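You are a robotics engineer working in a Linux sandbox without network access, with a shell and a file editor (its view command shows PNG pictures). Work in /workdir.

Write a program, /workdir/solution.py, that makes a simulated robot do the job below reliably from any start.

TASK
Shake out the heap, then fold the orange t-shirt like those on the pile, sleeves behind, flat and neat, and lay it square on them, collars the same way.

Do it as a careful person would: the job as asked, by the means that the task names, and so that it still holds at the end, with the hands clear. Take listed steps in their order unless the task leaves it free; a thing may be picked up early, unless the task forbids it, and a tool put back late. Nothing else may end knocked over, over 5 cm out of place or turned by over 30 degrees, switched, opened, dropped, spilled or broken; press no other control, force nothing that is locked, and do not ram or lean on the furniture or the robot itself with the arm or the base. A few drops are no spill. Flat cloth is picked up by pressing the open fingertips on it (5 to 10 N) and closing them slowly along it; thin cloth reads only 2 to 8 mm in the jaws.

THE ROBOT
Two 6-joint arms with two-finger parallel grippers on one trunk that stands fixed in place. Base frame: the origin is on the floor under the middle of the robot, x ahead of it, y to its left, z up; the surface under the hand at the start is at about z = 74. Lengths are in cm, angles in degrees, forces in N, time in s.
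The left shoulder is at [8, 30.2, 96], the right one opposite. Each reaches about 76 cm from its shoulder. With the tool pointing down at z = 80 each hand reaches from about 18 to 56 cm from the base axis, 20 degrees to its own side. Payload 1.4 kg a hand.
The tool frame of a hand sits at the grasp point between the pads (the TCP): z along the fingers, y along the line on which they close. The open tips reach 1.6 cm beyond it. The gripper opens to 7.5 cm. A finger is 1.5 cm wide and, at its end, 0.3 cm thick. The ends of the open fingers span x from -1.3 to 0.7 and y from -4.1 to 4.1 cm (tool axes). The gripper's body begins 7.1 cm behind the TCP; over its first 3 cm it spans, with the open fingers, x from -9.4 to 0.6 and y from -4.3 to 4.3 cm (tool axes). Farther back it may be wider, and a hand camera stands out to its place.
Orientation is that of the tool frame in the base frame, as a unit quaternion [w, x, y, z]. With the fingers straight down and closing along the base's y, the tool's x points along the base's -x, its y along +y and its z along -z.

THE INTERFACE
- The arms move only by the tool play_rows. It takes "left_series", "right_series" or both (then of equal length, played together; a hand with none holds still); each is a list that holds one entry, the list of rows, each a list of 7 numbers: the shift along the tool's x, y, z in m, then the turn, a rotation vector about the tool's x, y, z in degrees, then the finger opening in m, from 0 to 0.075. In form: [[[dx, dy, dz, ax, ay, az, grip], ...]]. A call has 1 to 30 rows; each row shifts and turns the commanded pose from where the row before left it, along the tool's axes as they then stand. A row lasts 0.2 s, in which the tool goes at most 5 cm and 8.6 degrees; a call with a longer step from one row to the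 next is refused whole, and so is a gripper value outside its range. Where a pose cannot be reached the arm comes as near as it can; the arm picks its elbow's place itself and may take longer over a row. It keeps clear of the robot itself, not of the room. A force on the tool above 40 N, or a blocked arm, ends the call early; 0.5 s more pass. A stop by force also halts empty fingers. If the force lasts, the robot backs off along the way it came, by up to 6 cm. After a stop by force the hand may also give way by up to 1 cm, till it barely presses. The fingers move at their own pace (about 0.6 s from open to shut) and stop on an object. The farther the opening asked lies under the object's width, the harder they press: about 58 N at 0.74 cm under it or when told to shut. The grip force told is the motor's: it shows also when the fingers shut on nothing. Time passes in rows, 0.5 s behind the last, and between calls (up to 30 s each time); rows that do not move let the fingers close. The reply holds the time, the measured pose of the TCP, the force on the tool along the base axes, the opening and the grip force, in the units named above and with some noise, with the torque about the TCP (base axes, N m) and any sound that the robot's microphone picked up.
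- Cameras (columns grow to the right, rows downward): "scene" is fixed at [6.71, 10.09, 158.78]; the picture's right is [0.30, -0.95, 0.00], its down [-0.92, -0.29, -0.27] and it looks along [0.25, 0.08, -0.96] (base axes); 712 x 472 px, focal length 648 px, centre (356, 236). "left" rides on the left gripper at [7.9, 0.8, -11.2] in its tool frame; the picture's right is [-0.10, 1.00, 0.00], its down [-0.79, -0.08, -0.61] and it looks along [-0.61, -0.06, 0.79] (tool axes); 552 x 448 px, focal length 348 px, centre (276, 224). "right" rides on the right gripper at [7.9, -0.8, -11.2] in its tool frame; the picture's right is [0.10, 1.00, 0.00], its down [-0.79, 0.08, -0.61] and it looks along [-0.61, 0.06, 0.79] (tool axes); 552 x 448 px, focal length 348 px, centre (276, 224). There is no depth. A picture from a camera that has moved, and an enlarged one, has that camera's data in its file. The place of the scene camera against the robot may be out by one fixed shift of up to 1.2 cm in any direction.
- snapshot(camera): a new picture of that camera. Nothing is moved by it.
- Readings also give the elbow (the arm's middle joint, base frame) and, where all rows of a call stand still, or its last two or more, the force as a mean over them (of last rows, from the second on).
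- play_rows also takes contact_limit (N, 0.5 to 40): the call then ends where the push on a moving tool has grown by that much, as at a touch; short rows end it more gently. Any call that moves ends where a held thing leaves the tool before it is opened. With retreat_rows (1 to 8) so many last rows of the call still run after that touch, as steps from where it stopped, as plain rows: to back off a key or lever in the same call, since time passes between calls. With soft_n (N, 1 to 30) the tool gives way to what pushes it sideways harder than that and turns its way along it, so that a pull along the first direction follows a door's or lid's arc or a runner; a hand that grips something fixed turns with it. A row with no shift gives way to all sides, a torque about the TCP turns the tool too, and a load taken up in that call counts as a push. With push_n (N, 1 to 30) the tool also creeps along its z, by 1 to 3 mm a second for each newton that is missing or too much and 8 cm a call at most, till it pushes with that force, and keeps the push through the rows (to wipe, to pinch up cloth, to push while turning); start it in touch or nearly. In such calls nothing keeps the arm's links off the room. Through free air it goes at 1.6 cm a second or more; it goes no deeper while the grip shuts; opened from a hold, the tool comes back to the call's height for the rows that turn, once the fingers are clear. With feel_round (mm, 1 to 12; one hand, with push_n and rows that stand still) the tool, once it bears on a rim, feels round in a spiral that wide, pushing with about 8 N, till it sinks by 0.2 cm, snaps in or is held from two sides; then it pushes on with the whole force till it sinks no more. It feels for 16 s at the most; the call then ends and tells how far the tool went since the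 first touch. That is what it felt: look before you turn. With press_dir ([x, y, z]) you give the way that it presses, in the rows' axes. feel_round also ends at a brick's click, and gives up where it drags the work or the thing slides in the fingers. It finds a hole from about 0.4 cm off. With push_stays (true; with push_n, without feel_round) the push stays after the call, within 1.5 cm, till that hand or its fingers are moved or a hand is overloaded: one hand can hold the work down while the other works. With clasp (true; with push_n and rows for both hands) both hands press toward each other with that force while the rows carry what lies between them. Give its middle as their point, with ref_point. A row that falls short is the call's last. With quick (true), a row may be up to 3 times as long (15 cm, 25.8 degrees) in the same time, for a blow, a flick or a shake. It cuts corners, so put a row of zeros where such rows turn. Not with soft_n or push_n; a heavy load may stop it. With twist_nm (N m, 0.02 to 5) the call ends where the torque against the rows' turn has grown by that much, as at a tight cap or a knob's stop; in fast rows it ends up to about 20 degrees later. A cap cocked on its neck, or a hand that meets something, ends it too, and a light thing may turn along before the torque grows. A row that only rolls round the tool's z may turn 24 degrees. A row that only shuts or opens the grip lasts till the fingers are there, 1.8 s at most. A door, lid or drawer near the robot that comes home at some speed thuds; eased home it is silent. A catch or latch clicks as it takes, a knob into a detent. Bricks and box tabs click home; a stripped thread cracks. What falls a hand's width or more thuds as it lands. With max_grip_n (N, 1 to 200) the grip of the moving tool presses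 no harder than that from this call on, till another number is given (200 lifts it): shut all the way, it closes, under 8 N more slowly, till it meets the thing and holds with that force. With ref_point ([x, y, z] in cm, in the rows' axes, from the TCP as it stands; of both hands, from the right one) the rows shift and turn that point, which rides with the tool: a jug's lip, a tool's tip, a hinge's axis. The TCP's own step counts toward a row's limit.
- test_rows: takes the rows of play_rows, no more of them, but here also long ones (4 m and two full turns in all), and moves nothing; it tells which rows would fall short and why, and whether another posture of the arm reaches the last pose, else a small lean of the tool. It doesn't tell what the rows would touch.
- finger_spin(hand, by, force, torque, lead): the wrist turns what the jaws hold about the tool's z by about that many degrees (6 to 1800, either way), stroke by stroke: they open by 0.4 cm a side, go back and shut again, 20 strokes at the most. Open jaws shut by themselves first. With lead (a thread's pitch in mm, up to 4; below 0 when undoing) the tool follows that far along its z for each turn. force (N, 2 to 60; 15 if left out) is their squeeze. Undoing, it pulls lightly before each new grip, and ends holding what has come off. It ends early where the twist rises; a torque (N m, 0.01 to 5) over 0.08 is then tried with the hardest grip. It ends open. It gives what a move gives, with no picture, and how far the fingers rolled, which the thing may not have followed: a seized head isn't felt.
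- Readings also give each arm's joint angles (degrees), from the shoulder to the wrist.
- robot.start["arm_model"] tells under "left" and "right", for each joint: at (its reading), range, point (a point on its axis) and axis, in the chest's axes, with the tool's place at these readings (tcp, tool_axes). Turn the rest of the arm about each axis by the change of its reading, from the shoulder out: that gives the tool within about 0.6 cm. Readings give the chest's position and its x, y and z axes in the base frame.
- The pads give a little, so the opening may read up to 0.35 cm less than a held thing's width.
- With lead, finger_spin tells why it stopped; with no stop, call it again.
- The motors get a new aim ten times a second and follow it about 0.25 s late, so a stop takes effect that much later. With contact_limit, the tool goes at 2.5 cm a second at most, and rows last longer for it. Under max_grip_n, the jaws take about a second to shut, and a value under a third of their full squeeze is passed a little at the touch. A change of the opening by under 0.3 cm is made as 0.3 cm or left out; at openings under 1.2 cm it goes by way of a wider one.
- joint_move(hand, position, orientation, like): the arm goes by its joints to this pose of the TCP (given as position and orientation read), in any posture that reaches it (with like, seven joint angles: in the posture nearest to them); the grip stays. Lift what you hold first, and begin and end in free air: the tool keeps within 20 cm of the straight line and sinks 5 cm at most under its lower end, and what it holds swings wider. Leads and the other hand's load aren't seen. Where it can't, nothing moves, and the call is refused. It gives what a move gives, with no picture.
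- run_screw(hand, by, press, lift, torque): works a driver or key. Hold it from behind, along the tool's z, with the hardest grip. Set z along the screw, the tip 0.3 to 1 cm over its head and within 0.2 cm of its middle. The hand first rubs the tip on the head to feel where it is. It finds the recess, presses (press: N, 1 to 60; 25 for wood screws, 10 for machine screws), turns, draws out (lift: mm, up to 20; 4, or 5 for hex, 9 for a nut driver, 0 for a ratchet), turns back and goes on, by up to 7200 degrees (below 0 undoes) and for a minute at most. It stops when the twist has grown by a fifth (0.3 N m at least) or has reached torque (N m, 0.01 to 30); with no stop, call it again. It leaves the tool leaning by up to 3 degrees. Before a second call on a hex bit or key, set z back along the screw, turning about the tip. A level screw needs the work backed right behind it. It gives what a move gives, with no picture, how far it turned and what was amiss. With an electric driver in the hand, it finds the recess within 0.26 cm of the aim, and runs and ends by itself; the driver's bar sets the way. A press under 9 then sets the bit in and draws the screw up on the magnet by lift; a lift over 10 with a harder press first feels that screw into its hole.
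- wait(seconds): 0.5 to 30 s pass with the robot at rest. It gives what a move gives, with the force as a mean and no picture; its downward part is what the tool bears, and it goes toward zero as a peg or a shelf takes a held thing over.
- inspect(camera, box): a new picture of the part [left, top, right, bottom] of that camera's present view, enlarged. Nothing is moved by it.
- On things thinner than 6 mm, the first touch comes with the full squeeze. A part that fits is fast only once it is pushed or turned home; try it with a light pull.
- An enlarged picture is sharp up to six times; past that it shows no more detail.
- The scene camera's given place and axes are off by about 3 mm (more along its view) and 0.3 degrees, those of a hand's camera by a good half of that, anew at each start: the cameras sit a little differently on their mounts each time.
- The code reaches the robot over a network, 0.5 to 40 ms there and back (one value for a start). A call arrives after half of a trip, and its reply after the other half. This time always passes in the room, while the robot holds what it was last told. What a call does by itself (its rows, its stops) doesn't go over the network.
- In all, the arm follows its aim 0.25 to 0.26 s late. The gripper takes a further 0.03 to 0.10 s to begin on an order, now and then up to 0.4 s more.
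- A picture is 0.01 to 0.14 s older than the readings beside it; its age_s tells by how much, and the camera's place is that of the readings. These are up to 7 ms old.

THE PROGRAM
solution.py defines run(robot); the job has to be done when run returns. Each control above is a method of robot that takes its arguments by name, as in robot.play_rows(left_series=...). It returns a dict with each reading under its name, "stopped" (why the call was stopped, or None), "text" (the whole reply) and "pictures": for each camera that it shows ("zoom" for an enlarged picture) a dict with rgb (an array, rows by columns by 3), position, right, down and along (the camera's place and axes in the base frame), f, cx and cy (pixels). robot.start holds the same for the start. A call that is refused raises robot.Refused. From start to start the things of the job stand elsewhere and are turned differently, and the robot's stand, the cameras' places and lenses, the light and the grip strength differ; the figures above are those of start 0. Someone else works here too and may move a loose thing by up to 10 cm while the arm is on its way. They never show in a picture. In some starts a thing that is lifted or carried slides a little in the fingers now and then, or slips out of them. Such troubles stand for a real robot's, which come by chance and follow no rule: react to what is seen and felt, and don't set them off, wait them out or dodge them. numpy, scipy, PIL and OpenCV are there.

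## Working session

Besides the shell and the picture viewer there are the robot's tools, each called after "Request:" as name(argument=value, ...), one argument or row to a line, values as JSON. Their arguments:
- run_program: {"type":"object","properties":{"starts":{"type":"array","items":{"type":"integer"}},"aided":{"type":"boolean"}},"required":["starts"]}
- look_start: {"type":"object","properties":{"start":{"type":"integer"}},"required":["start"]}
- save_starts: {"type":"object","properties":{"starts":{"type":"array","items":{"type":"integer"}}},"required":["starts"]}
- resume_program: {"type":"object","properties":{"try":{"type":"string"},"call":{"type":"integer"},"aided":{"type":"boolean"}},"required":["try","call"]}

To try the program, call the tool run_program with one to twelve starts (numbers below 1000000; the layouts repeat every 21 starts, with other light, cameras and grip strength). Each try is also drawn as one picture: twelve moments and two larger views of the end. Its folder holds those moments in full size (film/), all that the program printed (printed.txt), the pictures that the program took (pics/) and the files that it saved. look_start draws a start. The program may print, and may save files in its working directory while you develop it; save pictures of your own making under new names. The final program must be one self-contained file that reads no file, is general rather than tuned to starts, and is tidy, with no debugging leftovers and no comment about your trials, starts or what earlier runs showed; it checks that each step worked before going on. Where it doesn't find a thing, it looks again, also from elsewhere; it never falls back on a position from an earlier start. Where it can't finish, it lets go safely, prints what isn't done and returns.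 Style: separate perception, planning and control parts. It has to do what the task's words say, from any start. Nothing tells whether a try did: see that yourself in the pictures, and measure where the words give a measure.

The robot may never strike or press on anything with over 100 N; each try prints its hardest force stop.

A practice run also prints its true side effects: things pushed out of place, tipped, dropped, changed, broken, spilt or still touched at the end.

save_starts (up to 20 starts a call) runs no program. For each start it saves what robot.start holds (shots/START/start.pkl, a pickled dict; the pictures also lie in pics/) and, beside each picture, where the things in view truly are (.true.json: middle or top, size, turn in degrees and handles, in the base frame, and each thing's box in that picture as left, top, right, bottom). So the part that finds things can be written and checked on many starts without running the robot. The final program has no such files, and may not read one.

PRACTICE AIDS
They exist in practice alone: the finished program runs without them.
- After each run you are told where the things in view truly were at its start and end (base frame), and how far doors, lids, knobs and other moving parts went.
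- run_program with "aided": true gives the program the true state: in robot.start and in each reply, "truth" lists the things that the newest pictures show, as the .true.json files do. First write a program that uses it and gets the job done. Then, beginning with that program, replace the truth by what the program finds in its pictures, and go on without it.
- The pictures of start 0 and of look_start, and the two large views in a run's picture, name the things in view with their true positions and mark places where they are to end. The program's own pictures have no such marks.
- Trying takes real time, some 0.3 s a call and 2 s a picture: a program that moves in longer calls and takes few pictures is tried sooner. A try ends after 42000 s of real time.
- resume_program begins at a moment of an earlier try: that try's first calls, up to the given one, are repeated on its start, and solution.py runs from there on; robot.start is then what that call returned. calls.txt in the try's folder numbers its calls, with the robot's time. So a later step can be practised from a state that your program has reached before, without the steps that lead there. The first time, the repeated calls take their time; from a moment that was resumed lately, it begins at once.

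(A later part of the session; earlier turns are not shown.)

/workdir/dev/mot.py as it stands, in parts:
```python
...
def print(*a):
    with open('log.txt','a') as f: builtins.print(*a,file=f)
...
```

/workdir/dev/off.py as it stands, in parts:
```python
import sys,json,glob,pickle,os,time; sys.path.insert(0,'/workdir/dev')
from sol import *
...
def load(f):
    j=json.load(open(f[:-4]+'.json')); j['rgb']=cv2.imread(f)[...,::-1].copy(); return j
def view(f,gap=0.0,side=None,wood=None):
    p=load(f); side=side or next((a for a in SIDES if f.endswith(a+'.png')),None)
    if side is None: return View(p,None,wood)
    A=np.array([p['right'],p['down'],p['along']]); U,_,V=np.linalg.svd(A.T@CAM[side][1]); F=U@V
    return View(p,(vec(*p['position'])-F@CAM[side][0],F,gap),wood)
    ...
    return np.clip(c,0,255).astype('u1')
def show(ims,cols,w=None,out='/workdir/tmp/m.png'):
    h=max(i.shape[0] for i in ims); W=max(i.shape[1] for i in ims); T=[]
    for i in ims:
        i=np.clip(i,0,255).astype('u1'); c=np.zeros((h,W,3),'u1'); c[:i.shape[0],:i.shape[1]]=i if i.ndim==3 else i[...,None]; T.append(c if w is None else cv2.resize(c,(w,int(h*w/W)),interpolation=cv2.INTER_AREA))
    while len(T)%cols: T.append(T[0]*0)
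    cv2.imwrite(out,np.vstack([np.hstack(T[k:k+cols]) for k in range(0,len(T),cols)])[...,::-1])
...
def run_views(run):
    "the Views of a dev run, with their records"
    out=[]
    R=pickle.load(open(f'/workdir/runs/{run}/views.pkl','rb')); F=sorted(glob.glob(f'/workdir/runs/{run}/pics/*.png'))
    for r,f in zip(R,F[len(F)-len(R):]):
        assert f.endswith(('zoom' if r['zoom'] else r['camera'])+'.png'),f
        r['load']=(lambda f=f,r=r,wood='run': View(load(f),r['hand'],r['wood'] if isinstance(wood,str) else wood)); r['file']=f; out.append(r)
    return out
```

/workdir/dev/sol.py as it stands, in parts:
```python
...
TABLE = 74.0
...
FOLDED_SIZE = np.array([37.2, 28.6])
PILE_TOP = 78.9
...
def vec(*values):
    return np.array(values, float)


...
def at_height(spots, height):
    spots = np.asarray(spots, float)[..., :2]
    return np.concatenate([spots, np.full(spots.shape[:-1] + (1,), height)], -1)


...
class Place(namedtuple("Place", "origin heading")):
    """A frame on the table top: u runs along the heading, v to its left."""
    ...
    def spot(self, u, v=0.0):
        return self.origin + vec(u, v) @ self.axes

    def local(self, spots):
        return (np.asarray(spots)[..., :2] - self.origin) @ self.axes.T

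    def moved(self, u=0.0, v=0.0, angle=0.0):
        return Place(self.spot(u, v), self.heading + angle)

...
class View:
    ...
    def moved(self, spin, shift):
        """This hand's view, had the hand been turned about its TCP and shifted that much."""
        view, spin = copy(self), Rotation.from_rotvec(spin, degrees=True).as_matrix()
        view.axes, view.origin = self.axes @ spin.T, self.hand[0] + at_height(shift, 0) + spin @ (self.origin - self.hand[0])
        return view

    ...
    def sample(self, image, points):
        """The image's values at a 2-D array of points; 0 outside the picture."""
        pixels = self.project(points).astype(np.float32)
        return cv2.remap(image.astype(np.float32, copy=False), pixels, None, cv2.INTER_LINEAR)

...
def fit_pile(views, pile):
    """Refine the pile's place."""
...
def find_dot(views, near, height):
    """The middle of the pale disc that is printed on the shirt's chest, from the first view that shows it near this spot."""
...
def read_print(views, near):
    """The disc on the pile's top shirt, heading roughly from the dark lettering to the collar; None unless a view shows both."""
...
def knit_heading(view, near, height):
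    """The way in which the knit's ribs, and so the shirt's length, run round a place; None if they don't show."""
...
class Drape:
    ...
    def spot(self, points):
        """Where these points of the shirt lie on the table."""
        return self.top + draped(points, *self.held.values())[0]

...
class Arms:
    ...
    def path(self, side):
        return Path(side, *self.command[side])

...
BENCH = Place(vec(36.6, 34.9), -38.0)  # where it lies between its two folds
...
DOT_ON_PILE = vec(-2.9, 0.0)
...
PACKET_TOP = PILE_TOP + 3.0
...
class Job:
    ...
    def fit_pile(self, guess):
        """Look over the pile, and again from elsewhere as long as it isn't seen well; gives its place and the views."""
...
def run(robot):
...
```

```bash
cd /workdir; sed -n 1180,1786p solution.py | head -c 29000
```

```text
        for side in sides:
            path = self.path(side).stay(2, max(0.03, self.command[side][2]))
            back = np.clip(radius_of(side, path.end) - 60, 1.2, 5) * towards(heading_of(side, path.end))
            paths.append(path.line(path.end + at_height(-back, np.clip(110 - path.end[2], 0, 7))))
        if paths:
            self.follow(paths)

    def span(self):
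        """How far apart the hands' fingertips are."""
        left, right = (self.pose(side)[0] + TIP * self.command[side][1][:, 2] for side in SIDES)
        return norm(left - right)

    def ridge(self, heading):
        """The ridge that the hands hold now, if it faces this way."""
        return Ridge(self.span() / 2, tuple(wrap(yaw_of(self.command[side][1]) - heading) for side in SIDES))

    def carry(self, ways, speed=4.6, rest=0):
        """Take what the hands hold through these poses, then rest some rows."""
        paths = []
        for side, poses in ways.items():
            path = self.path(side).rise(TABLE + 3)
            for pose in poses:
                path.line(*pose)
            paths.append(path.stay(rest))
        self.follow(paths, speed)

    def whip(self, ways):
        """Throw what the hands hold through these poses, one quick row for each."""
        rows = {side: [] for side in ways}
        for side, poses in ways.items():
            _, frame, grip = self.command[side]
            for point, wanted in poses:
                spin = Rotation.from_matrix(frame.T @ wanted).as_rotvec(degrees=True)
                frame = frame @ Rotation.from_rotvec(spin * min(1, 20 / max(norm(spin), 1e-6)), degrees=True).as_matrix()
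                rows[side].append((point, frame, grip))
        self.play(rows, quick=True)

    def tauten(self, ridge, place, height):
        """Draw the hands apart till the cloth holds them back; gives the ridge at its own length."""
        while ridge.half < 41 and 2 * ridge.half - self.span() < 2.4:
            ridge = ridge.wider(3.6)
            self.carry(ridge.way(place, [(0, height)]), speed=1.8)
        return ridge.wider(-1.3 * (2 * ridge.half - self.span()))

    def _feel_table(self, point, frame):
        """Touch down with the right hand's shut fingertips; gives how far below their reading they really are."""
        point = point + (TABLE - in_tool(point, frame, SHUT_TIP)[:, 2].min()) * UP
        self.travel({RIGHT: (point + 13 * UP, frame)}, 0.0, {RIGHT: (point + 4 * UP, frame)})
        sag = np.inf
        for deeper, rows in ((0.0, 6), (0.7, 2), (1.4, 2)):
            self.follow([self.path(RIGHT).line(*braced(RIGHT, point - deeper * UP, frame, -1.5 * UP), rows=rows, fit=False).stay(1)])
            before, sag = sag, in_tool(*self.pose(RIGHT), SHUT_TIP)[:, 2].min() - TABLE
            if self.borne(RIGHT) > 3 or before - sag < 0.3:
                break
        return np.clip(sag, -1.5, 0.2)

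    def push_pile(self, pile, push):
        """Push the pile by its board with the right hand, keeping the fingertips just off the table."""
        poses = push_poses(pile, push)
        point, frame, inward = poses[0]
        sag = self._feel_table(point - 4 * inward, frame)
        ways = [(point - 2.5 * inward, frame)] + [(point + inward * min(step, 1), frame)
                                                  for step, (point, frame, inward) in enumerate(poses)]
        raised = 0.0
        for point, frame in ways:
            self.follow([self.path(RIGHT).line(point + (sag + raised) * UP, frame, rows=2, fit=False)], speed=1.8)
            too_high = max(0, self.pose(RIGHT)[0][2] - point[2] - sag)
            if too_high > 0.7:
                break
            raised += np.interp(self.borne(RIGHT), (-1, 0, 7), (0, 0.2, 0.7)) - 0.7 * too_high
        path, inward = self.path(RIGHT), poses[-1][2]
        self.follow([path.line(path.end - 3.5 * inward + 0.8 * UP, rows=2, fit=False).line(path.end - inward + 12 * UP)])


class Eyes:
    """Takes pictures, and remembers how each camera renders the table."""

    def __init__(self, robot, arms):
        self.robot, self.arms, self.wood_colours = robot, arms, {}
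        self.wood_colours[LEFT] = View(robot.start["pictures"][LEFT], (*arms.pose(LEFT), arms.gap(LEFT))).wood_colour

    def _view(self, camera, picture):
        hand = (*self.arms.pose(camera), self.arms.gap(camera)) if camera in SIDES else None
        view = View(picture, hand, self.wood_colours.get(camera))
        self.wood_colours[camera] = view.wood_colour
        return view

    def glance(self, camera):
        return self._view(camera, self.robot.snapshot(camera=camera)["pictures"][camera])

    def look(self, camera):
        """A view from a camera, and a closer, darker one where part of the table is burnt out."""
        views = [self.glance(camera)]
        box = views[0].burnt_box()
        if box:
            views.append(self._view(camera, self.robot.inspect(camera=camera, box=box)["pictures"]["zoom"]))
        return views

    def look_at(self, side, spots, wanted):
        """Views of some spots, above all the wanted ones, from a pose of the hand that is made for them."""
        self.arms.travel({side: viewpoint(side, spots, wanted, self.arms.command[OTHER[side]])}, 0.0)
        return self.look(side)

    def look_down(self, side, point):
        """Views from just above a point, where the slant of the hand's camera matters least."""
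        frame = leaning(side, point + 8 * UP)
        self.arms.travel({side: (point + 8 * UP + at_height(2.5 * frame[:, 0], 0), frame)}, OPEN)
        return self.look(side)


# ------------------------------------------------------------------ the job

TIME_ALLOWED = 1500.0  # after this the shirt is not shaken out anew
TIME_FOR_A_GO = 400.0
MIDDLE = 16.0  # the y along which the shirt is spread out
FARTHEST_EDGE = 29.0  # the table has to begin nearer than this
FARTHEST_LEFT = 64.0  # for the left hand, when it lays the shirt away from the robot
BENCH = Place(vec(36.6, 34.9), -38.0)  # where it lies between its two folds
DOT_TO_FOLD = 16.0
DOT_TO_COLLAR = 20.3
DOT_ON_PILE = vec(-2.9, 0.0)
CROSS_DRIFT = 0.8  # how far the fold across comes out turned from the line between its pinches
LAY_DRIFT = vec(0.2, -0.4, 0.5)  # how far the shirt lands shifted and turned from where it is aimed
PACKET_TOP = PILE_TOP + 3.0
SIDE_HOLDS = {LEFT: vec(1.5, -14.1), RIGHT: vec(26.6, -13.0)}  # where the hands take the side fold, from the cross fold's middle
SIDE_MIDDLE = sum(SIDE_HOLDS.values()) / 2
# Ways of the hands, as (distance along the lay, height[, forward tilt[, turn[, shift to the left]]]).
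WHIP = [(45.5, 143.5), (34.5, 144.5), (30.5, 149.5), (42.5, 146.5), (53.5, 137.5), (66.5, 135.5), (61.5, 145), (62.5, 143),
        (62.5, 128.5), (57, 117), (48.5, 106), (40, 96)]
CROSS_LAY = [(37.5, 108.5), (30, 103.5), (2, 81, 15), (-1, 77.3, 25)]
SIDE_LAY_STARTS = [(-10, 126), (-10, 123), (-7, 123), (-4, 123), (-1, 122)]
SIDE_DRAG = [(5, 107.2, 0, 0, -1.5), (26, 103.7, 0, -9.5, -1.2), (13, 105.2, 0, -1, -1.6)]
SIDE_LAY = [(-9.3, 86, 20), (-12.3, 82.2, 30)]
PATS = [(7, -11), (-16, -10.5), (-16, 10.5)]  # where on the pile the folds tend to stand up


def cross_line(body, width, dot, fixed_view):
    """The middle of the line along which a spread shirt is to be folded across, and the shirt's width there."""
    (u, v), height = body.local(dot), TABLE + 0.4
    if find_dot([fixed_view], dot, height) is None:
        u = HEM_TO_DOT - 0.5 + 0.25 * (u - HEM_TO_DOT)  # a hand's view from afar is rougher than measuring from the hem
    # Shade beside the shirt can pass for cloth; the print tells on which side, and the knit how the shirt really runs.
    slant = (knit_heading(fixed_view, body.moved(32), height) or body.heading) - body.heading
    spare = max(0, width - HEM_WIDTH - 0.8) / 2
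    offset = np.clip(v - DOT_TO_FOLD * np.radians(slant), -spare, spare)
    return body.moved(min(u, HEM_TO_DOT + 0.6) - DOT_TO_FOLD, offset, np.clip(slant, -8, 8) + CROSS_DRIFT), width - 2 * spare


class Job:
    def __init__(self, robot):
        self.arms = Arms(robot)
        self.eyes = Eyes(robot, self.arms)
        self.pile = self.home = self.edge = None
        self.pile_moved, self.on_pile, self.top_dot = False, False, DOT_ON_PILE

    # ---- looking and pinching

    def doubts(self, outline, place, size):
        """The parts of an outline's rim, on a rectangle of the table, beyond which the cloth may go on unseen."""
        rim = outline.rim[~outline.by_table]
        rim = rim[(place.outside(rim, size) < 0) & (rim[:, 0] > self.edge + 2.5) & (rim[:, 1] < TABLE_LEFT)
                  & (self.pile.outside(rim, BOARD_SIZE) > 5)]
        return rim if len(rim) * CELL > 3 else rim[:0]

    def survey(self, place, size, sides=SIDES, height=TABLE + 0.6):
        """The shirt's outline; these free hands look at what the fixed camera misses of it on a rectangle."""
        self.arms.park(sides)
        views, spots = self.eyes.look("scene"), np.clip(place.grid(size, 10), (self.edge + 1, -np.inf), (np.inf, TABLE_LEFT))
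        for side in sides:
            with suppress(Trouble):
                outline = Outline(views, self.pile, height)
                if not len(self.doubts(outline, place, size)) and unseen(views, spots).mean() < 0.9:
                    return outline
            closer = self.eyes.look_at(side, spots, unseen(views, spots))
            error = hand_error(closer[0], views, place.origin, 34)
            views = views + [view.moved(*error) for view in closer]
        return Outline(views, self.pile, height)

    def find_print(self, views, near, height, side):
        """The disc on a shirt's chest: as these views show it, else as this hand sees it from just above."""
        dot = find_dot(views, near, height)
        return find_dot(self.eyes.look_down(side, at_height(near, height)), near, height) if dot is None else dot

    def pinch(self, pinches, views, opening=0.045):
        """Pinch places found in these views, each hand steered by its own camera.

        Too thin a grip is tried again, wider and deeper inside; then with the hand rocked, in case only one finger bears on the cloth.
        """
        self.arms.park([side for side in SIDES if side not in pinches and not self.arms.holds(side)])
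        for rock in (0, 0, 4, -4):
            pinches = {side: pinch._replace(spot=np.maximum(pinch.spot, (self.edge + 1.5, -np.inf))) for side, pinch in pinches.items()}
            poses, steered = plan_pinches(pinches, self.arms.command, self.pile), {}
            self.arms.hover(poses, opening)
            for side, pinch in pinches.items():
                _, shift = hand_error(self.eyes.glance(side), views, pinch.spot, 13)
                steered[side] = pinch._replace(spot=pinch.spot - shift * min(1, 2.5 / (norm(shift) + 1e-6)), yaw=yaw_of(poses[side][1]))
            poses = plan_pinches(steered, self.arms.command, self.pile)
            try:
                self.arms.press_and_close({side: (point, frame @ turn(0, rock)) for side, (point, frame) in poses.items()})
            except Trouble:
                self.arms.let_go(pinches)
                self.arms.park(pinches)
                continue
            pinches = {side: pinch._replace(spot=pinch.spot + pinch.deeper, deeper=pinch.deeper / 2, thickness=0.0,
                                            height=pinch.height - 0.3 * (self.arms.borne(side) < 4))
                       for side, pinch in pinches.items() if not self.arms.holds(side) or self.arms.gap(side) < pinch.thickness}
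            if not pinches:
                return
            self.arms.let_go(pinches)
            opening = 0.07
        raise Trouble("the fingers caught no cloth")

    # ---- the pile

    def fit_pile(self, guess):
        """Look over the pile, and again from elsewhere as long as it isn't seen well; gives its place and the views."""
        self.arms.park()
        views = self.eyes.look("scene")
        searched = [guess or Place(shoulder(RIGHT)[:2] + 40 * towards(heading), 0.0) for heading in (-5, -55, 40)]
        place = searched.pop(0)
        for look in range(6):
            spots = place.grid(FOLDED_SIZE + 4, 7)
            views += self.eyes.look_at(RIGHT, spots, unseen(views, spots))
            pile, quality = find_pile(views, guess, search=not guess or look > 0)
            if quality > 0.5 - 0.025 * look:
                return pile, views
            place = pile if quality > 0.25 and look % 2 == 0 or not searched else searched.pop(0)
        raise Trouble("the pile was not found")

    def take_stock(self):
        """Find the table's near edge and the pile; its rim leaves four ways open for the collars, and its print tells which it is."""
        self.arms.park()
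        self.edge = near_edge(self.eyes.look("scene"))
        if self.edge > FARTHEST_EDGE:
            raise Trouble("too little of the table lies within reach of both hands")
        pile, views = self.fit_pile(None)
        views += self.eyes.look_down(RIGHT, at_height(pile.origin - 7 * towards(heading_of(RIGHT, pile.origin)), PILE_TOP + 4))
        printed = read_print(views, pile.origin)
        if printed and abs(wrap(printed.heading - pile.heading)) > 45:
            pile, _ = self.fit_pile(printed.moved(*-DOT_ON_PILE))
        self.pile = pile

    def find_top_dot(self, pile, views):
        """The disc on the pile's top shirt; a hand's view from afar is too rough for this."""
        return self.find_print([view for view in views if view.hand is None], pile.spot(*DOT_ON_PILE),
                               PACKET_TOP if self.on_pile else PILE_TOP, RIGHT)

    def locate_pile(self, guess):
        """Find the pile's heading by its rim and its exact place by the disc on top."""
        self.pile, views = self.fit_pile(guess)
        dot = self.find_top_dot(self.pile, views)
        if dot is not None and norm(self.pile.local(dot) - self.top_dot) < 4.5:
            self.pile = Place(dot, self.pile.heading).moved(*-self.top_dot)

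    def move_pile(self, misfit, bench=None):
        """Slide the pile about as long as that makes its place fit better; gives the misfit that is left."""
        idle, stuck = 0, []
        for _ in range(5):
            before, push = self.pile, plan_push(self.pile, misfit, bench, stuck)
            if push is None or idle > 1:
                break
            expected = Place(*after_push(before.origin, before.heading, push))
            try:
                self.arms.push_pile(before, push)
            except Trouble as trouble:
                expected = before
                stuck.append(push)
            self.locate_pile(expected)
            idle += norm(self.pile.origin - before.origin) < 0.2 * norm(expected.origin - before.origin) + 0.4
        return misfit(*self.pile)

    def restore_pile(self):
        """Slide the pile back to where it stood."""
        if self.pile_moved:
            self.locate_pile(self.pile)
            self.move_pile(lambda origin, heading: displacement(origin, heading, self.home))
            self.pile_moved = norm(self.pile.origin - self.home.origin) > 4.3

    def clear_pile(self):
        """Take a badly laid shirt off the pile."""
        if self.on_pile:
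            self.arms.park()
            self.on_pile, self.top_dot = False, DOT_ON_PILE
            self.pinch({RIGHT: Pinch(self.pile.spot(-10, 4), 4 * self.pile.axes[0], self.pile.heading + 90, height=PILE_TOP)},
                       self.eyes.look("scene"))
            self.arms.carry(way(RIGHT, at_height(self.pile.spot(-10, 4), 132)))
            self.put_down()

    # ---- shaking out

    def take_tips(self, outline, tips):
        """Pinch the cloth just inside a point of its rim, with each hand named."""
        inward = {side: outline.inward(tip) for side, tip in tips.items()}
        self.pinch({side: Pinch(tip + 2.2 * inward[side], 1.8 * inward[side], bearing(inward[side])) for side, tip in tips.items()},
                   outline.views)

    def pick_up(self):
        """Take the shirt by its rim, wherever that is within easy reach; gives the hand that holds it."""
        self.arms.park()
        try:
            outline = Outline(self.eyes.look("scene"), self.pile, TABLE + 1.5)
        except Trouble:
            outline = self.survey(Place(vec(48, MIDDLE), 0.0), (50, 64), height=TABLE + 1.5)
        costs = {side: np.maximum(radius_of(side, outline.rim) - 48, 0) + 2 * np.maximum(self.edge + 11 - outline.rim[:, 0], 0)
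                 + 3 * np.maximum(8 - self.pile.outside(outline.rim, BOARD_SIZE), 0) + 0.1 * norm(outline.rim - vec(38, 0))
                 + 5 * ~outline.by_table + 3 * (side == LEFT) for side in SIDES}
        side = min(SIDES, key=lambda side: costs[side].min())
        self.take_tips(outline, {side: outline.rim[costs[side].argmin()]})
        return side

    def leave_to(self, keeper):
        """Leave the shirt to one hand, and take the other away."""
        other = OTHER[keeper]
        if self.arms.holds(other):
            self.arms.carry({**way(keeper, vec(36, 10 + 8 * SIGN[keeper], 112)), **way(other, vec(38, 10 + 22 * SIGN[other], 104))}, speed=6)
        self.arms.let_go([other])
        self.arms.park([other])

    def shake(self, side):
        """Shake the shirt out as it hangs from one hand."""
        now, top = self.arms.command[side][0], vec(36, 10 - 4 * SIGN[side], 146)
        self.arms.carry(way(side, now + np.clip(128 - now[2], 0, 15) * UP, top), speed=8)
        self.arms.whip(way(side, top - 9 * UP, top, top - 9 * UP, top, top))

    def take_tail(self, holder, length):
        """Shake the shirt, trail it over the table and take its lowest point with the other hand."""
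        taker, trail = OTHER[holder], Place(vec(max(35, self.edge + 13), 8), 78 * SIGN[holder])
        self.shake(holder)
        for _ in range(3):
            reach = min(40, length - 18)
            self.arms.carry(way(holder, at_height(trail.spot(-12), min(146, TABLE + length + 12)),
                                at_height(trail.spot(reach), TABLE + max(15, length - reach - 6))), speed=6)
            outline = self.survey(trail.moved(-12), (30, 26), [taker])
            tip = outline.tip(-trail.axes[0])
            if radius_of(taker, tip) < PINCH_REACH - 2 and self.pile.outside(tip, BOARD_SIZE) > 4:
                return self.take_tips(outline, {taker: tip})
            length = np.clip(length - trail.local(tip)[0], 35, 90)
        raise Trouble("the shirt's end did not come within reach")

    def hang(self):
        """Lift the shirt between the hands and stretch it; gives its ridge."""
        place, ridge = Place(vec(32, MIDDLE), 0.0), Ridge(np.clip(self.arms.span() - 3, 32, 58) / 2)
        self.arms.carry(ridge.way(place, [(3, 112), (0, 138)]), speed=6)
        return self.arms.tauten(ridge, place, 138)

    def lay_away(self, ridge, middle):
        """Lay the hanging shirt down with its lowest edge toward the robot, still holding it; gives how it hung."""
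        place, ridge = Place(vec(max(31, self.edge + 9), middle), 0.0), ridge.wider(-0.8)
        far, depth = 69 - place.origin[0], np.interp(2 * ridge.half, (45, 60, 70, 75), (66, 58, 51, 46))
        for allowed in (13, 21):
            self.arms.carry(ridge.way(place, [(-1, min(146, TABLE + depth + 9))]), rest=3)
            self.arms.carry(ridge.way(place, [(1, TABLE + depth), (far - 3, TABLE + max(10, depth - 0.9 * (far - 4))), (far, 84)]))
            try:
                outline = Outline(self.eyes.look("scene"), self.pile)
                landed = place.local(outline.tip(vec(-1, 0)))[0]
            except Trouble:
                landed = 28
            if -7 < landed < allowed:
                return Drape(outline, place.spot(depth), self.arms.span())
            depth = np.clip(depth - landed + 2, 24, 66)
        raise Trouble("the shirt's lower edge did not come within reach")

    def take_hem(self, drape):
        """Let go of the laid shirt's shoulders and pinch both ends of its hem."""
        self.arms.let_go()
        outline = self.survey(Place(drape.spot(vec(4, 0)), 0.0), (24, 62))
        corners = outline.hem()
        if not corners:
            raise Trouble("the hem does not lie straight")
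        place = Place(np.mean(corners, 0), bearing(corners[0] - corners[1]) - 90)
        self.pinch({side: Pinch(corner + vec(2.0, -1.5 * SIGN[side]) @ place.axes, vec(1.4, -1.4 * SIGN[side]) @ place.axes,
                                place.heading + 90, 40, place.heading) for side, corner in zip(SIDES, corners)}, outline.views)

    def take_sleeve(self, drape, side):
        """Let go of the laid shirt with this hand and pinch the tip of its sleeve."""
        spot, root = drape.spot(SLEEVE_TIPS[side] - [(0, 0), (1, 5 * SIGN[side])])
        self.arms.let_go([side])
        outline = self.survey(Place(spot, 0.0), (14, 14), [side])
        self.take_tips(outline, {side: outline.tip(unit(spot - root), spot)})

    def move_on(self, ridge, middle):
        """Lay the shirt down and take its hem if it hung by the shoulders, else a sleeve; gives the hands that did, if any."""
        for relaid in (False, True):
            drape = self.lay_away(ridge, middle)
            side, corners = (RIGHT, HEM_ENDS) if drape.by_shoulders else (next_sleeve(drape), SLEEVE_TIPS)
            if side is None:
                return ()
            shift = shift_for_pinch(side, drape.spot(corners[side]), self.pile)
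            if abs(shift) < 3 or relaid:
                break
            middle = min(middle + shift + 2 * np.sign(shift), FARTHEST_LEFT - ridge.half)
        if drape.by_shoulders:
            self.take_hem(drape)
            return SIDES
        self.take_sleeve(drape, side)
        return (side,)

    def find_hem(self):
        """Shake the shirt out, go on to both sleeves and from there to both ends of the hem; gives that ridge."""
        failures, grips = 0, [(LEFT,)]
        while self.arms.clock() < TIME_ALLOWED and failures < 10:
            holders = self.arms.holders()
            try:
                if not holders:
                    first = self.pick_up()
                    self.take_tail(first, 60)
                    self.leave_to(OTHER[first])
                elif len(holders) == 1:
                    self.take_tail(holders[0], 76)
                    grips = [(OTHER[holders[0]],)]
                else:
                    ridge, newest = self.hang(), grips[-1]
                    if newest == SIDES and -10 < 2 * ridge.half - HEM_WIDTH < 1.5:
                        return ridge
                    promising = newest != SIDES and 2 * ridge.half > HEM_WIDTH and len(grips) < 5
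                    # At first a sleeve tends to lie far to the right, by the pile.
                    grips.append(self.move_on(ridge, MIDDLE + (8 if len(grips) == 1 else 3)) if promising else ())
                    if not grips[-1]:
                        self.leave_to(newest[0])
            except Trouble as trouble:
                failures, holders = failures + 1, self.arms.holders()
                if holders and failures % 2:
                    self.leave_to(holders[0])
                else:
                    self.put_down()
        raise Trouble("the hem was not found")

    def fling(self, ridge):
        """Whip the shirt out by its hem and let it land flat, collar away; gives the place of its hem."""
        place, hem = Place(vec(0, MIDDLE), 0.0), max(24, self.edge + 1)
        self.arms.carry(ridge.wider(0.6).way(place, [(57.5, 147)]), rest=3)
        self.arms.whip(ridge.wider(0.6).way(place, WHIP))
        self.arms.carry(ridge.way(place, [(hem + 3, 80), (hem, 77.3)]), speed=3.5)
        self.arms.let_go()
        return place.moved(hem - 1.5)

    def spread(self):
        """Get the shirt to lie flat and face up; gives the line along which to fold it across, its width and the views."""
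        for _ in range(6):
            ridge = self.find_hem()
            try:
                place = self.fling(ridge)
                outline = self.survey(place.moved(26), (52, 54))
                body, width = outline.body(place)
                dot = self.find_print(outline.views, body.spot(44), TABLE + 0.4, LEFT)
                if width and dot is not None and (np.abs(body.local(dot) - (HEM_TO_DOT + 1.5, 0)) < (6.5, 4.5)).all():
                    return *cross_line(body, width, dot, outline.views[0]), outline.views
                # The left hand ends up with the corner that it starts from, so the right one turns the shirt over.
                sign = -1 if dot is None else 1
                self.take_tips(outline, {LEFT: outline.tip(unit(vec(-1, sign)), place.spot(0, ridge.half * sign))})
            except Trouble as trouble:
                self.put_down()
        raise Trouble("the shirt would not lie flat")

    # ---- folding

    def fold_across(self, line, width, views):
        """Lift the shirt by its side seams on this line, and lay it on the bench with its lower half underneath."""
        self.pinch({side: Pinch(line.spot(0, (width / 2 - 2.2) * sign), -0.5 * sign * line.axes[1], line.heading, 30, line.heading + 80)
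                    for side, sign in SIGN.items()}, views)
        ridge = self.arms.ridge(line.heading)
        taut = ridge.wider(2.8 + 0.6 * max(0, HEM_WIDTH - width))
        self.arms.carry(ridge.wider(-1).way(line, [(0, 84), (2, 104)]))
        self.arms.carry(ridge.wider(-1).way(BENCH, [(26, 116)]))
        self.arms.carry(taut.way(BENCH, [(39, 112)]), speed=2.5, rest=2)
        self.arms.carry(taut.way(BENCH, CROSS_LAY), speed=3.5)
        self.arms.let_go()

    def locate_top(self, fussy=False):
        """If the shirt lies well on the bench: its frame at the middle of the fold, how much too long it is, and the views."""
        outline = self.survey(BENCH.moved(14, -4), (44, 44))
        fold, length, edges = outline.top_half(BENCH)
        dot = self.find_print(outline.views, fold.spot(DOT_TO_FOLD), TABLE + 0.8, LEFT)
        if dot is None:
            raise Trouble("the print does not show on the folded shirt")
        heading = knit_heading(outline.views[0], Place(dot, fold.heading), TABLE + 0.8) or fold.heading
        u, v = fold.local(dot)
        top, longer = Place(dot, heading).moved(-u), u + DOT_TO_COLLAR - FOLDED_SIZE[0]
        if (abs(longer) > 2.4 or abs(length - FOLDED_SIZE[0]) > 4 or abs(heading - fold.heading) > (4.2 if fussy else 7)
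                or (np.abs(edges - v) < FOLDED_SIZE[1] / 2 + 3).any()):
            raise Trouble("the fold across is not neat")
        if fussy and length - u < DOT_TO_COLLAR - 1.25:
            raise Trouble("the collar has flopped over")
        if fussy and outline.sides(top, np.arange(12, 29, 4))[0].min() > -25.5:
            raise Trouble("a sleeve lies where the side fold is to be pinched")
        if fussy and creasing(outline.views[0], top.moved(u), TABLE + 0.8, (25, 34)) > 0.125:
            raise Trouble("the chest is creased")
        return top, longer, outline.views

    def take_side_line(self, top, views):
        """Pinch all layers at both ends of the line along which the right side is to be folded, and lift them."""
        # Beyond the right hand the fold follows its jaws, so they point a little toward the collar.
        self.pinch({side: Pinch(top.spot(*SIDE_HOLDS[side]), deeper * top.axes[0], top.heading + closing, slack, top.heading, thickness=least)
                    for side, deeper, closing, slack, least in ((LEFT, 0.3, 90, 25, 0.25), (RIGHT, -1.0, 100, 8, 0.45))}, views, 0.07)
        line = top.moved(*SIDE_MIDDLE, 90)
        ridge = self.arms.ridge(line.heading)
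        self.arms.carry(ridge.wider(-0.5).way(line, [(0, 84), (4, 100), (6, 124)]), speed=3.5)
        return ridge

    def lay_error(self):
        """How far the laid shirt is shifted and turned on the pile, if the fixed camera shows its print."""
        views, wanted = self.eyes.look("scene"), self.pile.spot(*self.top_dot)
        dot = find_dot(views, wanted, PACKET_TOP)
        if dot is None:
            return np.zeros(3)
        heading = knit_heading(views[0], Place(dot, self.pile.heading), PACKET_TOP) or self.pile.heading
        return vec(*self.pile.local(dot) - self.top_dot, heading - self.pile.heading)

    def lay_on_pile(self, top, longer, views):
        """Lay the shirt on the pile, to the left and back, so that both sides end up behind it; lay it anew till it is square."""
        ridge = self.take_side_line(top, views)
        half = (FOLDED_SIZE[0] + longer) / 2
        aim = self.pile.moved(*vec(SIDE_MIDDLE[0] - half, 0, 0) - LAY_DRIFT)
        self.arms.carry(ridge.way(aim.moved(angle=90), [(6, 127)]), speed=3.5)
        taut = ridge.wider(3.5)
        self.on_pile, self.top_dot = True, vec(half - DOT_TO_COLLAR, 0)
        # A fold that is laid again comes out wider, so the shirt is then dragged less far.
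        for tries_left, short in ((2, 0.0), (1, 1.3), (0, 1.8)):
            place = aim.moved(angle=90)
    
```

```bash
cd /workdir; sed -n 1690,1786p solution.py; tail -50 runs/065_start182/calls.txt | cut -c1-120
```

```text
        ridge = self.take_side_line(top, views)
        half = (FOLDED_SIZE[0] + longer) / 2
        aim = self.pile.moved(*vec(SIDE_MIDDLE[0] - half, 0, 0) - LAY_DRIFT)
        self.arms.carry(ridge.way(aim.moved(angle=90), [(6, 127)]), speed=3.5)
        taut = ridge.wider(3.5)
        self.on_pile, self.top_dot = True, vec(half - DOT_TO_COLLAR, 0)
        # A fold that is laid again comes out wider, so the shirt is then dragged less far.
        for tries_left, short in ((2, 0.0), (1, 1.3), (0, 1.8)):
            place = aim.moved(angle=90)
            self.arms.carry(taut.way(place, [taut.within_reach(place, SIDE_LAY_STARTS)]), speed=2.5, rest=3)
            self.arms.carry(taut.way(place, [(u - short, *rest) for u, *rest in SIDE_DRAG] + SIDE_LAY), speed=2.5)
            error = self.lay_error()
            if not tries_left or (np.abs(error) < (1.8, 1.8, 8.5)).all():
                break
            aim = aim.moved(*-vec(0.8, 0.6, 0.5) * np.clip(error, (-4, -4, -10), (4, 4, 10)))
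            self.arms.carry(ridge.wider(2).way(place, [SIDE_LAY[0], (3, 104), (2, 122)]), speed=4)
        self.arms.let_go()

    def pat_down(self):
        """Press the laid shirt's folds flat."""
        self.arms.park([LEFT])
        for u, v in PATS:
            touch = Pinch(self.pile.spot(u, v), None, self.pile.heading + 90, 15, height=PILE_TOP - 0.6)
            self.arms.pat(RIGHT, *plan_pinches({RIGHT: touch}, self.arms.command, self.pile)[RIGHT])

    def check_packet(self, slack):
        """Make sure that the shirt lies square and smooth on the pile, print up, with nothing hanging over."""
        self.arms.park()
        fixed, spots = self.eyes.look("scene"), self.pile.grid(FOLDED_SIZE + 6, 7)
        closer = self.eyes.look_at(RIGHT, spots, unseen(fixed, spots))
        dot, wanted = self.find_top_dot(self.pile, fixed), self.top_dot
        self.top_dot = vec(np.inf, 0) if dot is None else self.pile.local(dot)
        faults = vec(*np.abs(self.top_dot - wanted), overhang(fixed, self.pile), overhang(closer, fit_pile(closer, self.pile)))
        if (faults > vec(2.2, 2.0, 3.4, 5.0) + slack).any():
            raise Trouble("the shirt does not lie square on the pile")
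        heading = knit_heading(fixed[0], Place(dot, self.pile.heading), PACKET_TOP) or self.pile.heading
        if creasing(fixed[0], Place(dot, heading), PACKET_TOP, (21, 24)) > 0.19 + 0.2 * slack:
            raise Trouble("the shirt does not lie smooth on the pile")

    def put_down(self):
        """Lay whatever the hands hold in the middle of the table, and let it go."""
        holders, place = self.arms.holders(), Place(vec(44, MIDDLE + 10), 0.0)
        try:
            if len(holders) == 1:
                self.leave_to(holders[0])
            if holders:
                self.on_pile, self.top_dot = False, DOT_ON_PILE
                ways = Ridge(13).way(place, [(0, 132), (0, 86)])
                self.arms.carry({side: ways[side] for side in holders})
        finally:
            self.arms.let_go()
            self.arms.park()

    def time_for_a_go(self):
        return self.arms.clock() < TIME_ALLOWED - TIME_FOR_A_GO

    def fold(self, slack):
        """One go at folding the shirt and laying it on the pile; the slack widens what passes as neat."""
        if self.pile is None:
            self.take_stock()
        self.put_down()
        self.clear_pile()
        self.restore_pile()
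        self.fold_across(*self.spread())
        top, _, _ = self.locate_top(fussy=slack < 0.5 and self.time_for_a_go())
        self.locate_pile(self.pile)
        self.home, self.pile_moved = self.home or self.pile, True
        if self.move_pile(lambda origin, heading: lay_strain(origin, heading, top), top) > 35:
            raise Trouble("the pile could not be brought within reach of both hands")
        self.lay_on_pile(*self.locate_top())
        self.pat_down()
        self.check_packet(slack)

    def tidy_up(self):
        """Leave the pile where it stood and the hands empty and clear."""
        for step in (self.put_down, self.restore_pile, self.restore_pile, self.arms.park):
            try:
                step()
            except Trouble as trouble:
                print("While tidying up:", trouble)
        if self.pile_moved:
            print("Not done: the pile is not back in its place")


def run(robot):
    job, done = Job(robot), False
    for slack in (0.0, 0.3, 0.6, 0.8, 1.0):
        try:
            job.fold(slack)
            done = True
        except (Trouble, ValueError, IndexError) as trouble:
            print("This go failed:", trouble)
        if done or not job.time_for_a_go():
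            break
    if not done:
        print("Not done: the shirt does not lie neatly folded on the pile")
    job.tidy_up()
148 250.6 s play_rows
149 250.7 s snapshot
150 254.1 s play_rows
151 254.1 s snapshot
152 256.9 s play_rows
153 256.9 s snapshot
154 260.5 s play_rows
155 260.6 s snapshot
156 263.9 s play_rows
157 263.9 s snapshot
158 263.9 s snapshot
159 268.6 s play_rows
160 272.8 s play_rows
161 276.3 s play_rows
162 278.9 s play_rows
163 285.6 s play_rows
164 287.9 s play_rows
165 288.0 s snapshot
166 289.4 s play_rows
167 292.5 s play_rows
168 294.0 s play_rows
169 296.2 s play_rows
170 297.9 s play_rows
171 300.0 s play_rows
172 301.8 s play_rows
173 303.9 s play_rows
174 306.1 s play_rows
175 306.1 s snapshot
176 308.7 s play_rows
177 308.7 s snapshot
178 310.2 s play_rows
179 312.7 s play_rows
180 312.8 s snapshot
181 315.4 s play_rows
182 315.4 s snapshot
183 318.6 s play_rows
184 320.6 s play_rows
185 321.5 s play_rows
186 322.4 s play_rows
187 323.6 s play_rows
188 324.7 s play_rows
189 325.8 s play_rows
190 327.0 s play_rows
191 328.1 s play_rows
192 329.6 s play_rows
193 332.0 s play_rows
194 332.0 s snapshot
195 334.4 s play_rows
196 334.4 s snapshot
197 337.1 s play_rows
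```

```bash
cd /workdir; cat > tmp/fin3.py <<'E'
import sys,re; sys.path.insert(0,'/workdir/dev')
from off import *
k=10
def tiles(run):
    F=sorted(glob.glob(f'/workdir/runs/{run}/pics/*.png'),key=lambda f:int(os.path.basename(f).split('_')[0]))
    F=[f for f in F if 'zoom' not in f]
    sc=[i for i,f in enumerate(F) if 'scene' in f]
    wood=view(F[sc[1]]).wood_colour
    for i in sc[::-1]:
        if find_dot([view(F[i],wood=wood)],BENCH.spot(16),TABLE+.8) is not None: break
    j=next(j for j in sc if j>i+1 and 'right' in F[j+1] and 'scene' in F[j-1])
    b,a=view(F[i],wood=wood),view(F[j],wood=wood)
    dot=None
    for near in [(45,-15),(45,-25),(38,-15),(52,-20),(45,-5),(38,-28)]:
        dot=find_dot([b],vec(*near),PILE_TOP)
        if dot is not None: break
    pr=read_print([b],dot); h=knit_heading(b,pr,PILE_TOP) or pr.heading
    pile=Place(dot,h).moved(*-DOT_ON_PILE)
    fit=fit_pile([b],pile)
    out=[]
    for v,f,z in ((b,F[i],78.2),(a,F[j],80.3)):
        off=np.stack(np.mgrid[25:-25:-1/k,20:-20:-1/k],-1)
        im=v.sample(load(f)['rgb'].astype('f4'),at_height(pile.origin+off@pile.axes,z))
        im=(im+1.2*(im-cv2.GaussianBlur(im,(0,0),8))).clip(0,255).astype('u1').copy()
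        px=lambda uv:(int((20-uv[1])*k),int((25-uv[0])*k))
        for d,c in ((0,(0,0,255)),(2.5,(0,110,0)),(-2.5,(0,110,0))):
            hh=FOLDED_SIZE/2+d
            for t in np.linspace(-1,1,31):
                for p in ((t,1),(t,-1),(1,t),(-1,t)): cv2.circle(im,px(hh*p),1,c,-1)
        cv2.putText(im,run[-3:]+' '+os.path.basename(f)[:3],(5,20),0,0.7,(0,0,0),2)
        out.append(im)
    d2=find_dot([a],dot,PACKET_TOP-.5)
    print(run,'pile',pile,'fit',pile.local(fit.origin),round(fit.heading-h,1),'dot',pile.local(d2)-DOT_ON_PILE,'turn',(knit_heading(a,Place(d2,h),PACKET_TOP) or np.nan)-h)
    return out
T=[tiles(r if '_' in r else '065_start'+r) for r in sys.argv[2:]]
show([t[0] for t in T]+[t[1] for t in T],len(T),out='/workdir/tmp/'+sys.argv[1])
E
python3 tmp/fin3.py m1.png 175 176 177 179 & python3 tmp/fin3.py m2.png 181 182 183 184 & python3 tmp/fin3.py m3.png 185 186 187; wait
```

```text
065_start181 pile Place(origin=array([ 42.9, -17.8]), heading=np.float64(-10.0)) fit [-0.6 -0.1] -7.4 dot [-0.  -0.8] turn -6.5
065_start182 pile Place(origin=array([ 42.9, -17.8]), heading=np.float64(-10.0)) fit [-0.3 -0.1] -7.9 dot [ 0.8 -0.2] turn -6.5
065_start175 pile Place(origin=array([ 43.8, -20.9]), heading=np.float64(-15.0)) fit [-0.1 -0.2] -6.7 dot [ 1.9 -0.7] turn -7.0
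065_start176 pile Place(origin=array([ 45.2, -19.7]), heading=np.float64(-15.0)) fit [-0.4 -0. ] -5.8 dot [1.3 0. ] turn -7.0
065_start177 pile Place(origin=array([ 54.9, -28.6]), heading=np.float64(-35.0)) fit [0.2 0. ] -5.5 dot [-0.2  0.4] turn -5.0
065_start179 pile Place(origin=array([ 48.2, -25.1]), heading=np.float64(-30.0)) fit [-0.   0.1] -2.6 dot [ 1.2 -0.7] turn -3.0
065_start185 pile Place(origin=array([ 37.9, -32.7]), heading=np.float64(140.0)) fit [-6.8 -1.7] 34.9 dot [ 0.2 -1.7] turn nan
065_start186 pile Place(origin=array([ 40.9, -19.9]), heading=np.float64(-10.0)) fit [-1.4 -0. ] -6.5 dot [ 1.5 -1.4] turn -8.5
065_start187 pile Place(origin=array([ 45.2, -17.9]), heading=np.float64(-5.0)) fit [-0.6  0. ] -3.5 dot [ 1.1 -0.6] turn -2.0Traceback (most recent call last):
  File "/workdir/tmp/fin3.py", line 35, in <module>
    T=[tiles(r if '_' in r else '065_start'+r) for r in sys.argv[2:]]
       ~~~~~^^^^^^^^^^^^^^^^^^^^^^^^^^^^^^^^^^
  File "/workdir/tmp/fin3.py", line 17, in tiles
    pr=read_print([b],dot); h=knit_heading(b,pr,PILE_TOP) or pr.heading
  File "/workdir/dev/sol.py", line 542, in read_print
    dot = find_dot([view], near, PILE_TOP)
  File "/workdir/dev/sol.py", line 525, in find_dot
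    points, radius = at_height(near + offsets, height), norm(offsets[22:-22, 22:-22])
                               ~~~~~^~~~~~~~~
TypeError: unsupported operand type(s) for +: 'NoneType' and 'float'
```

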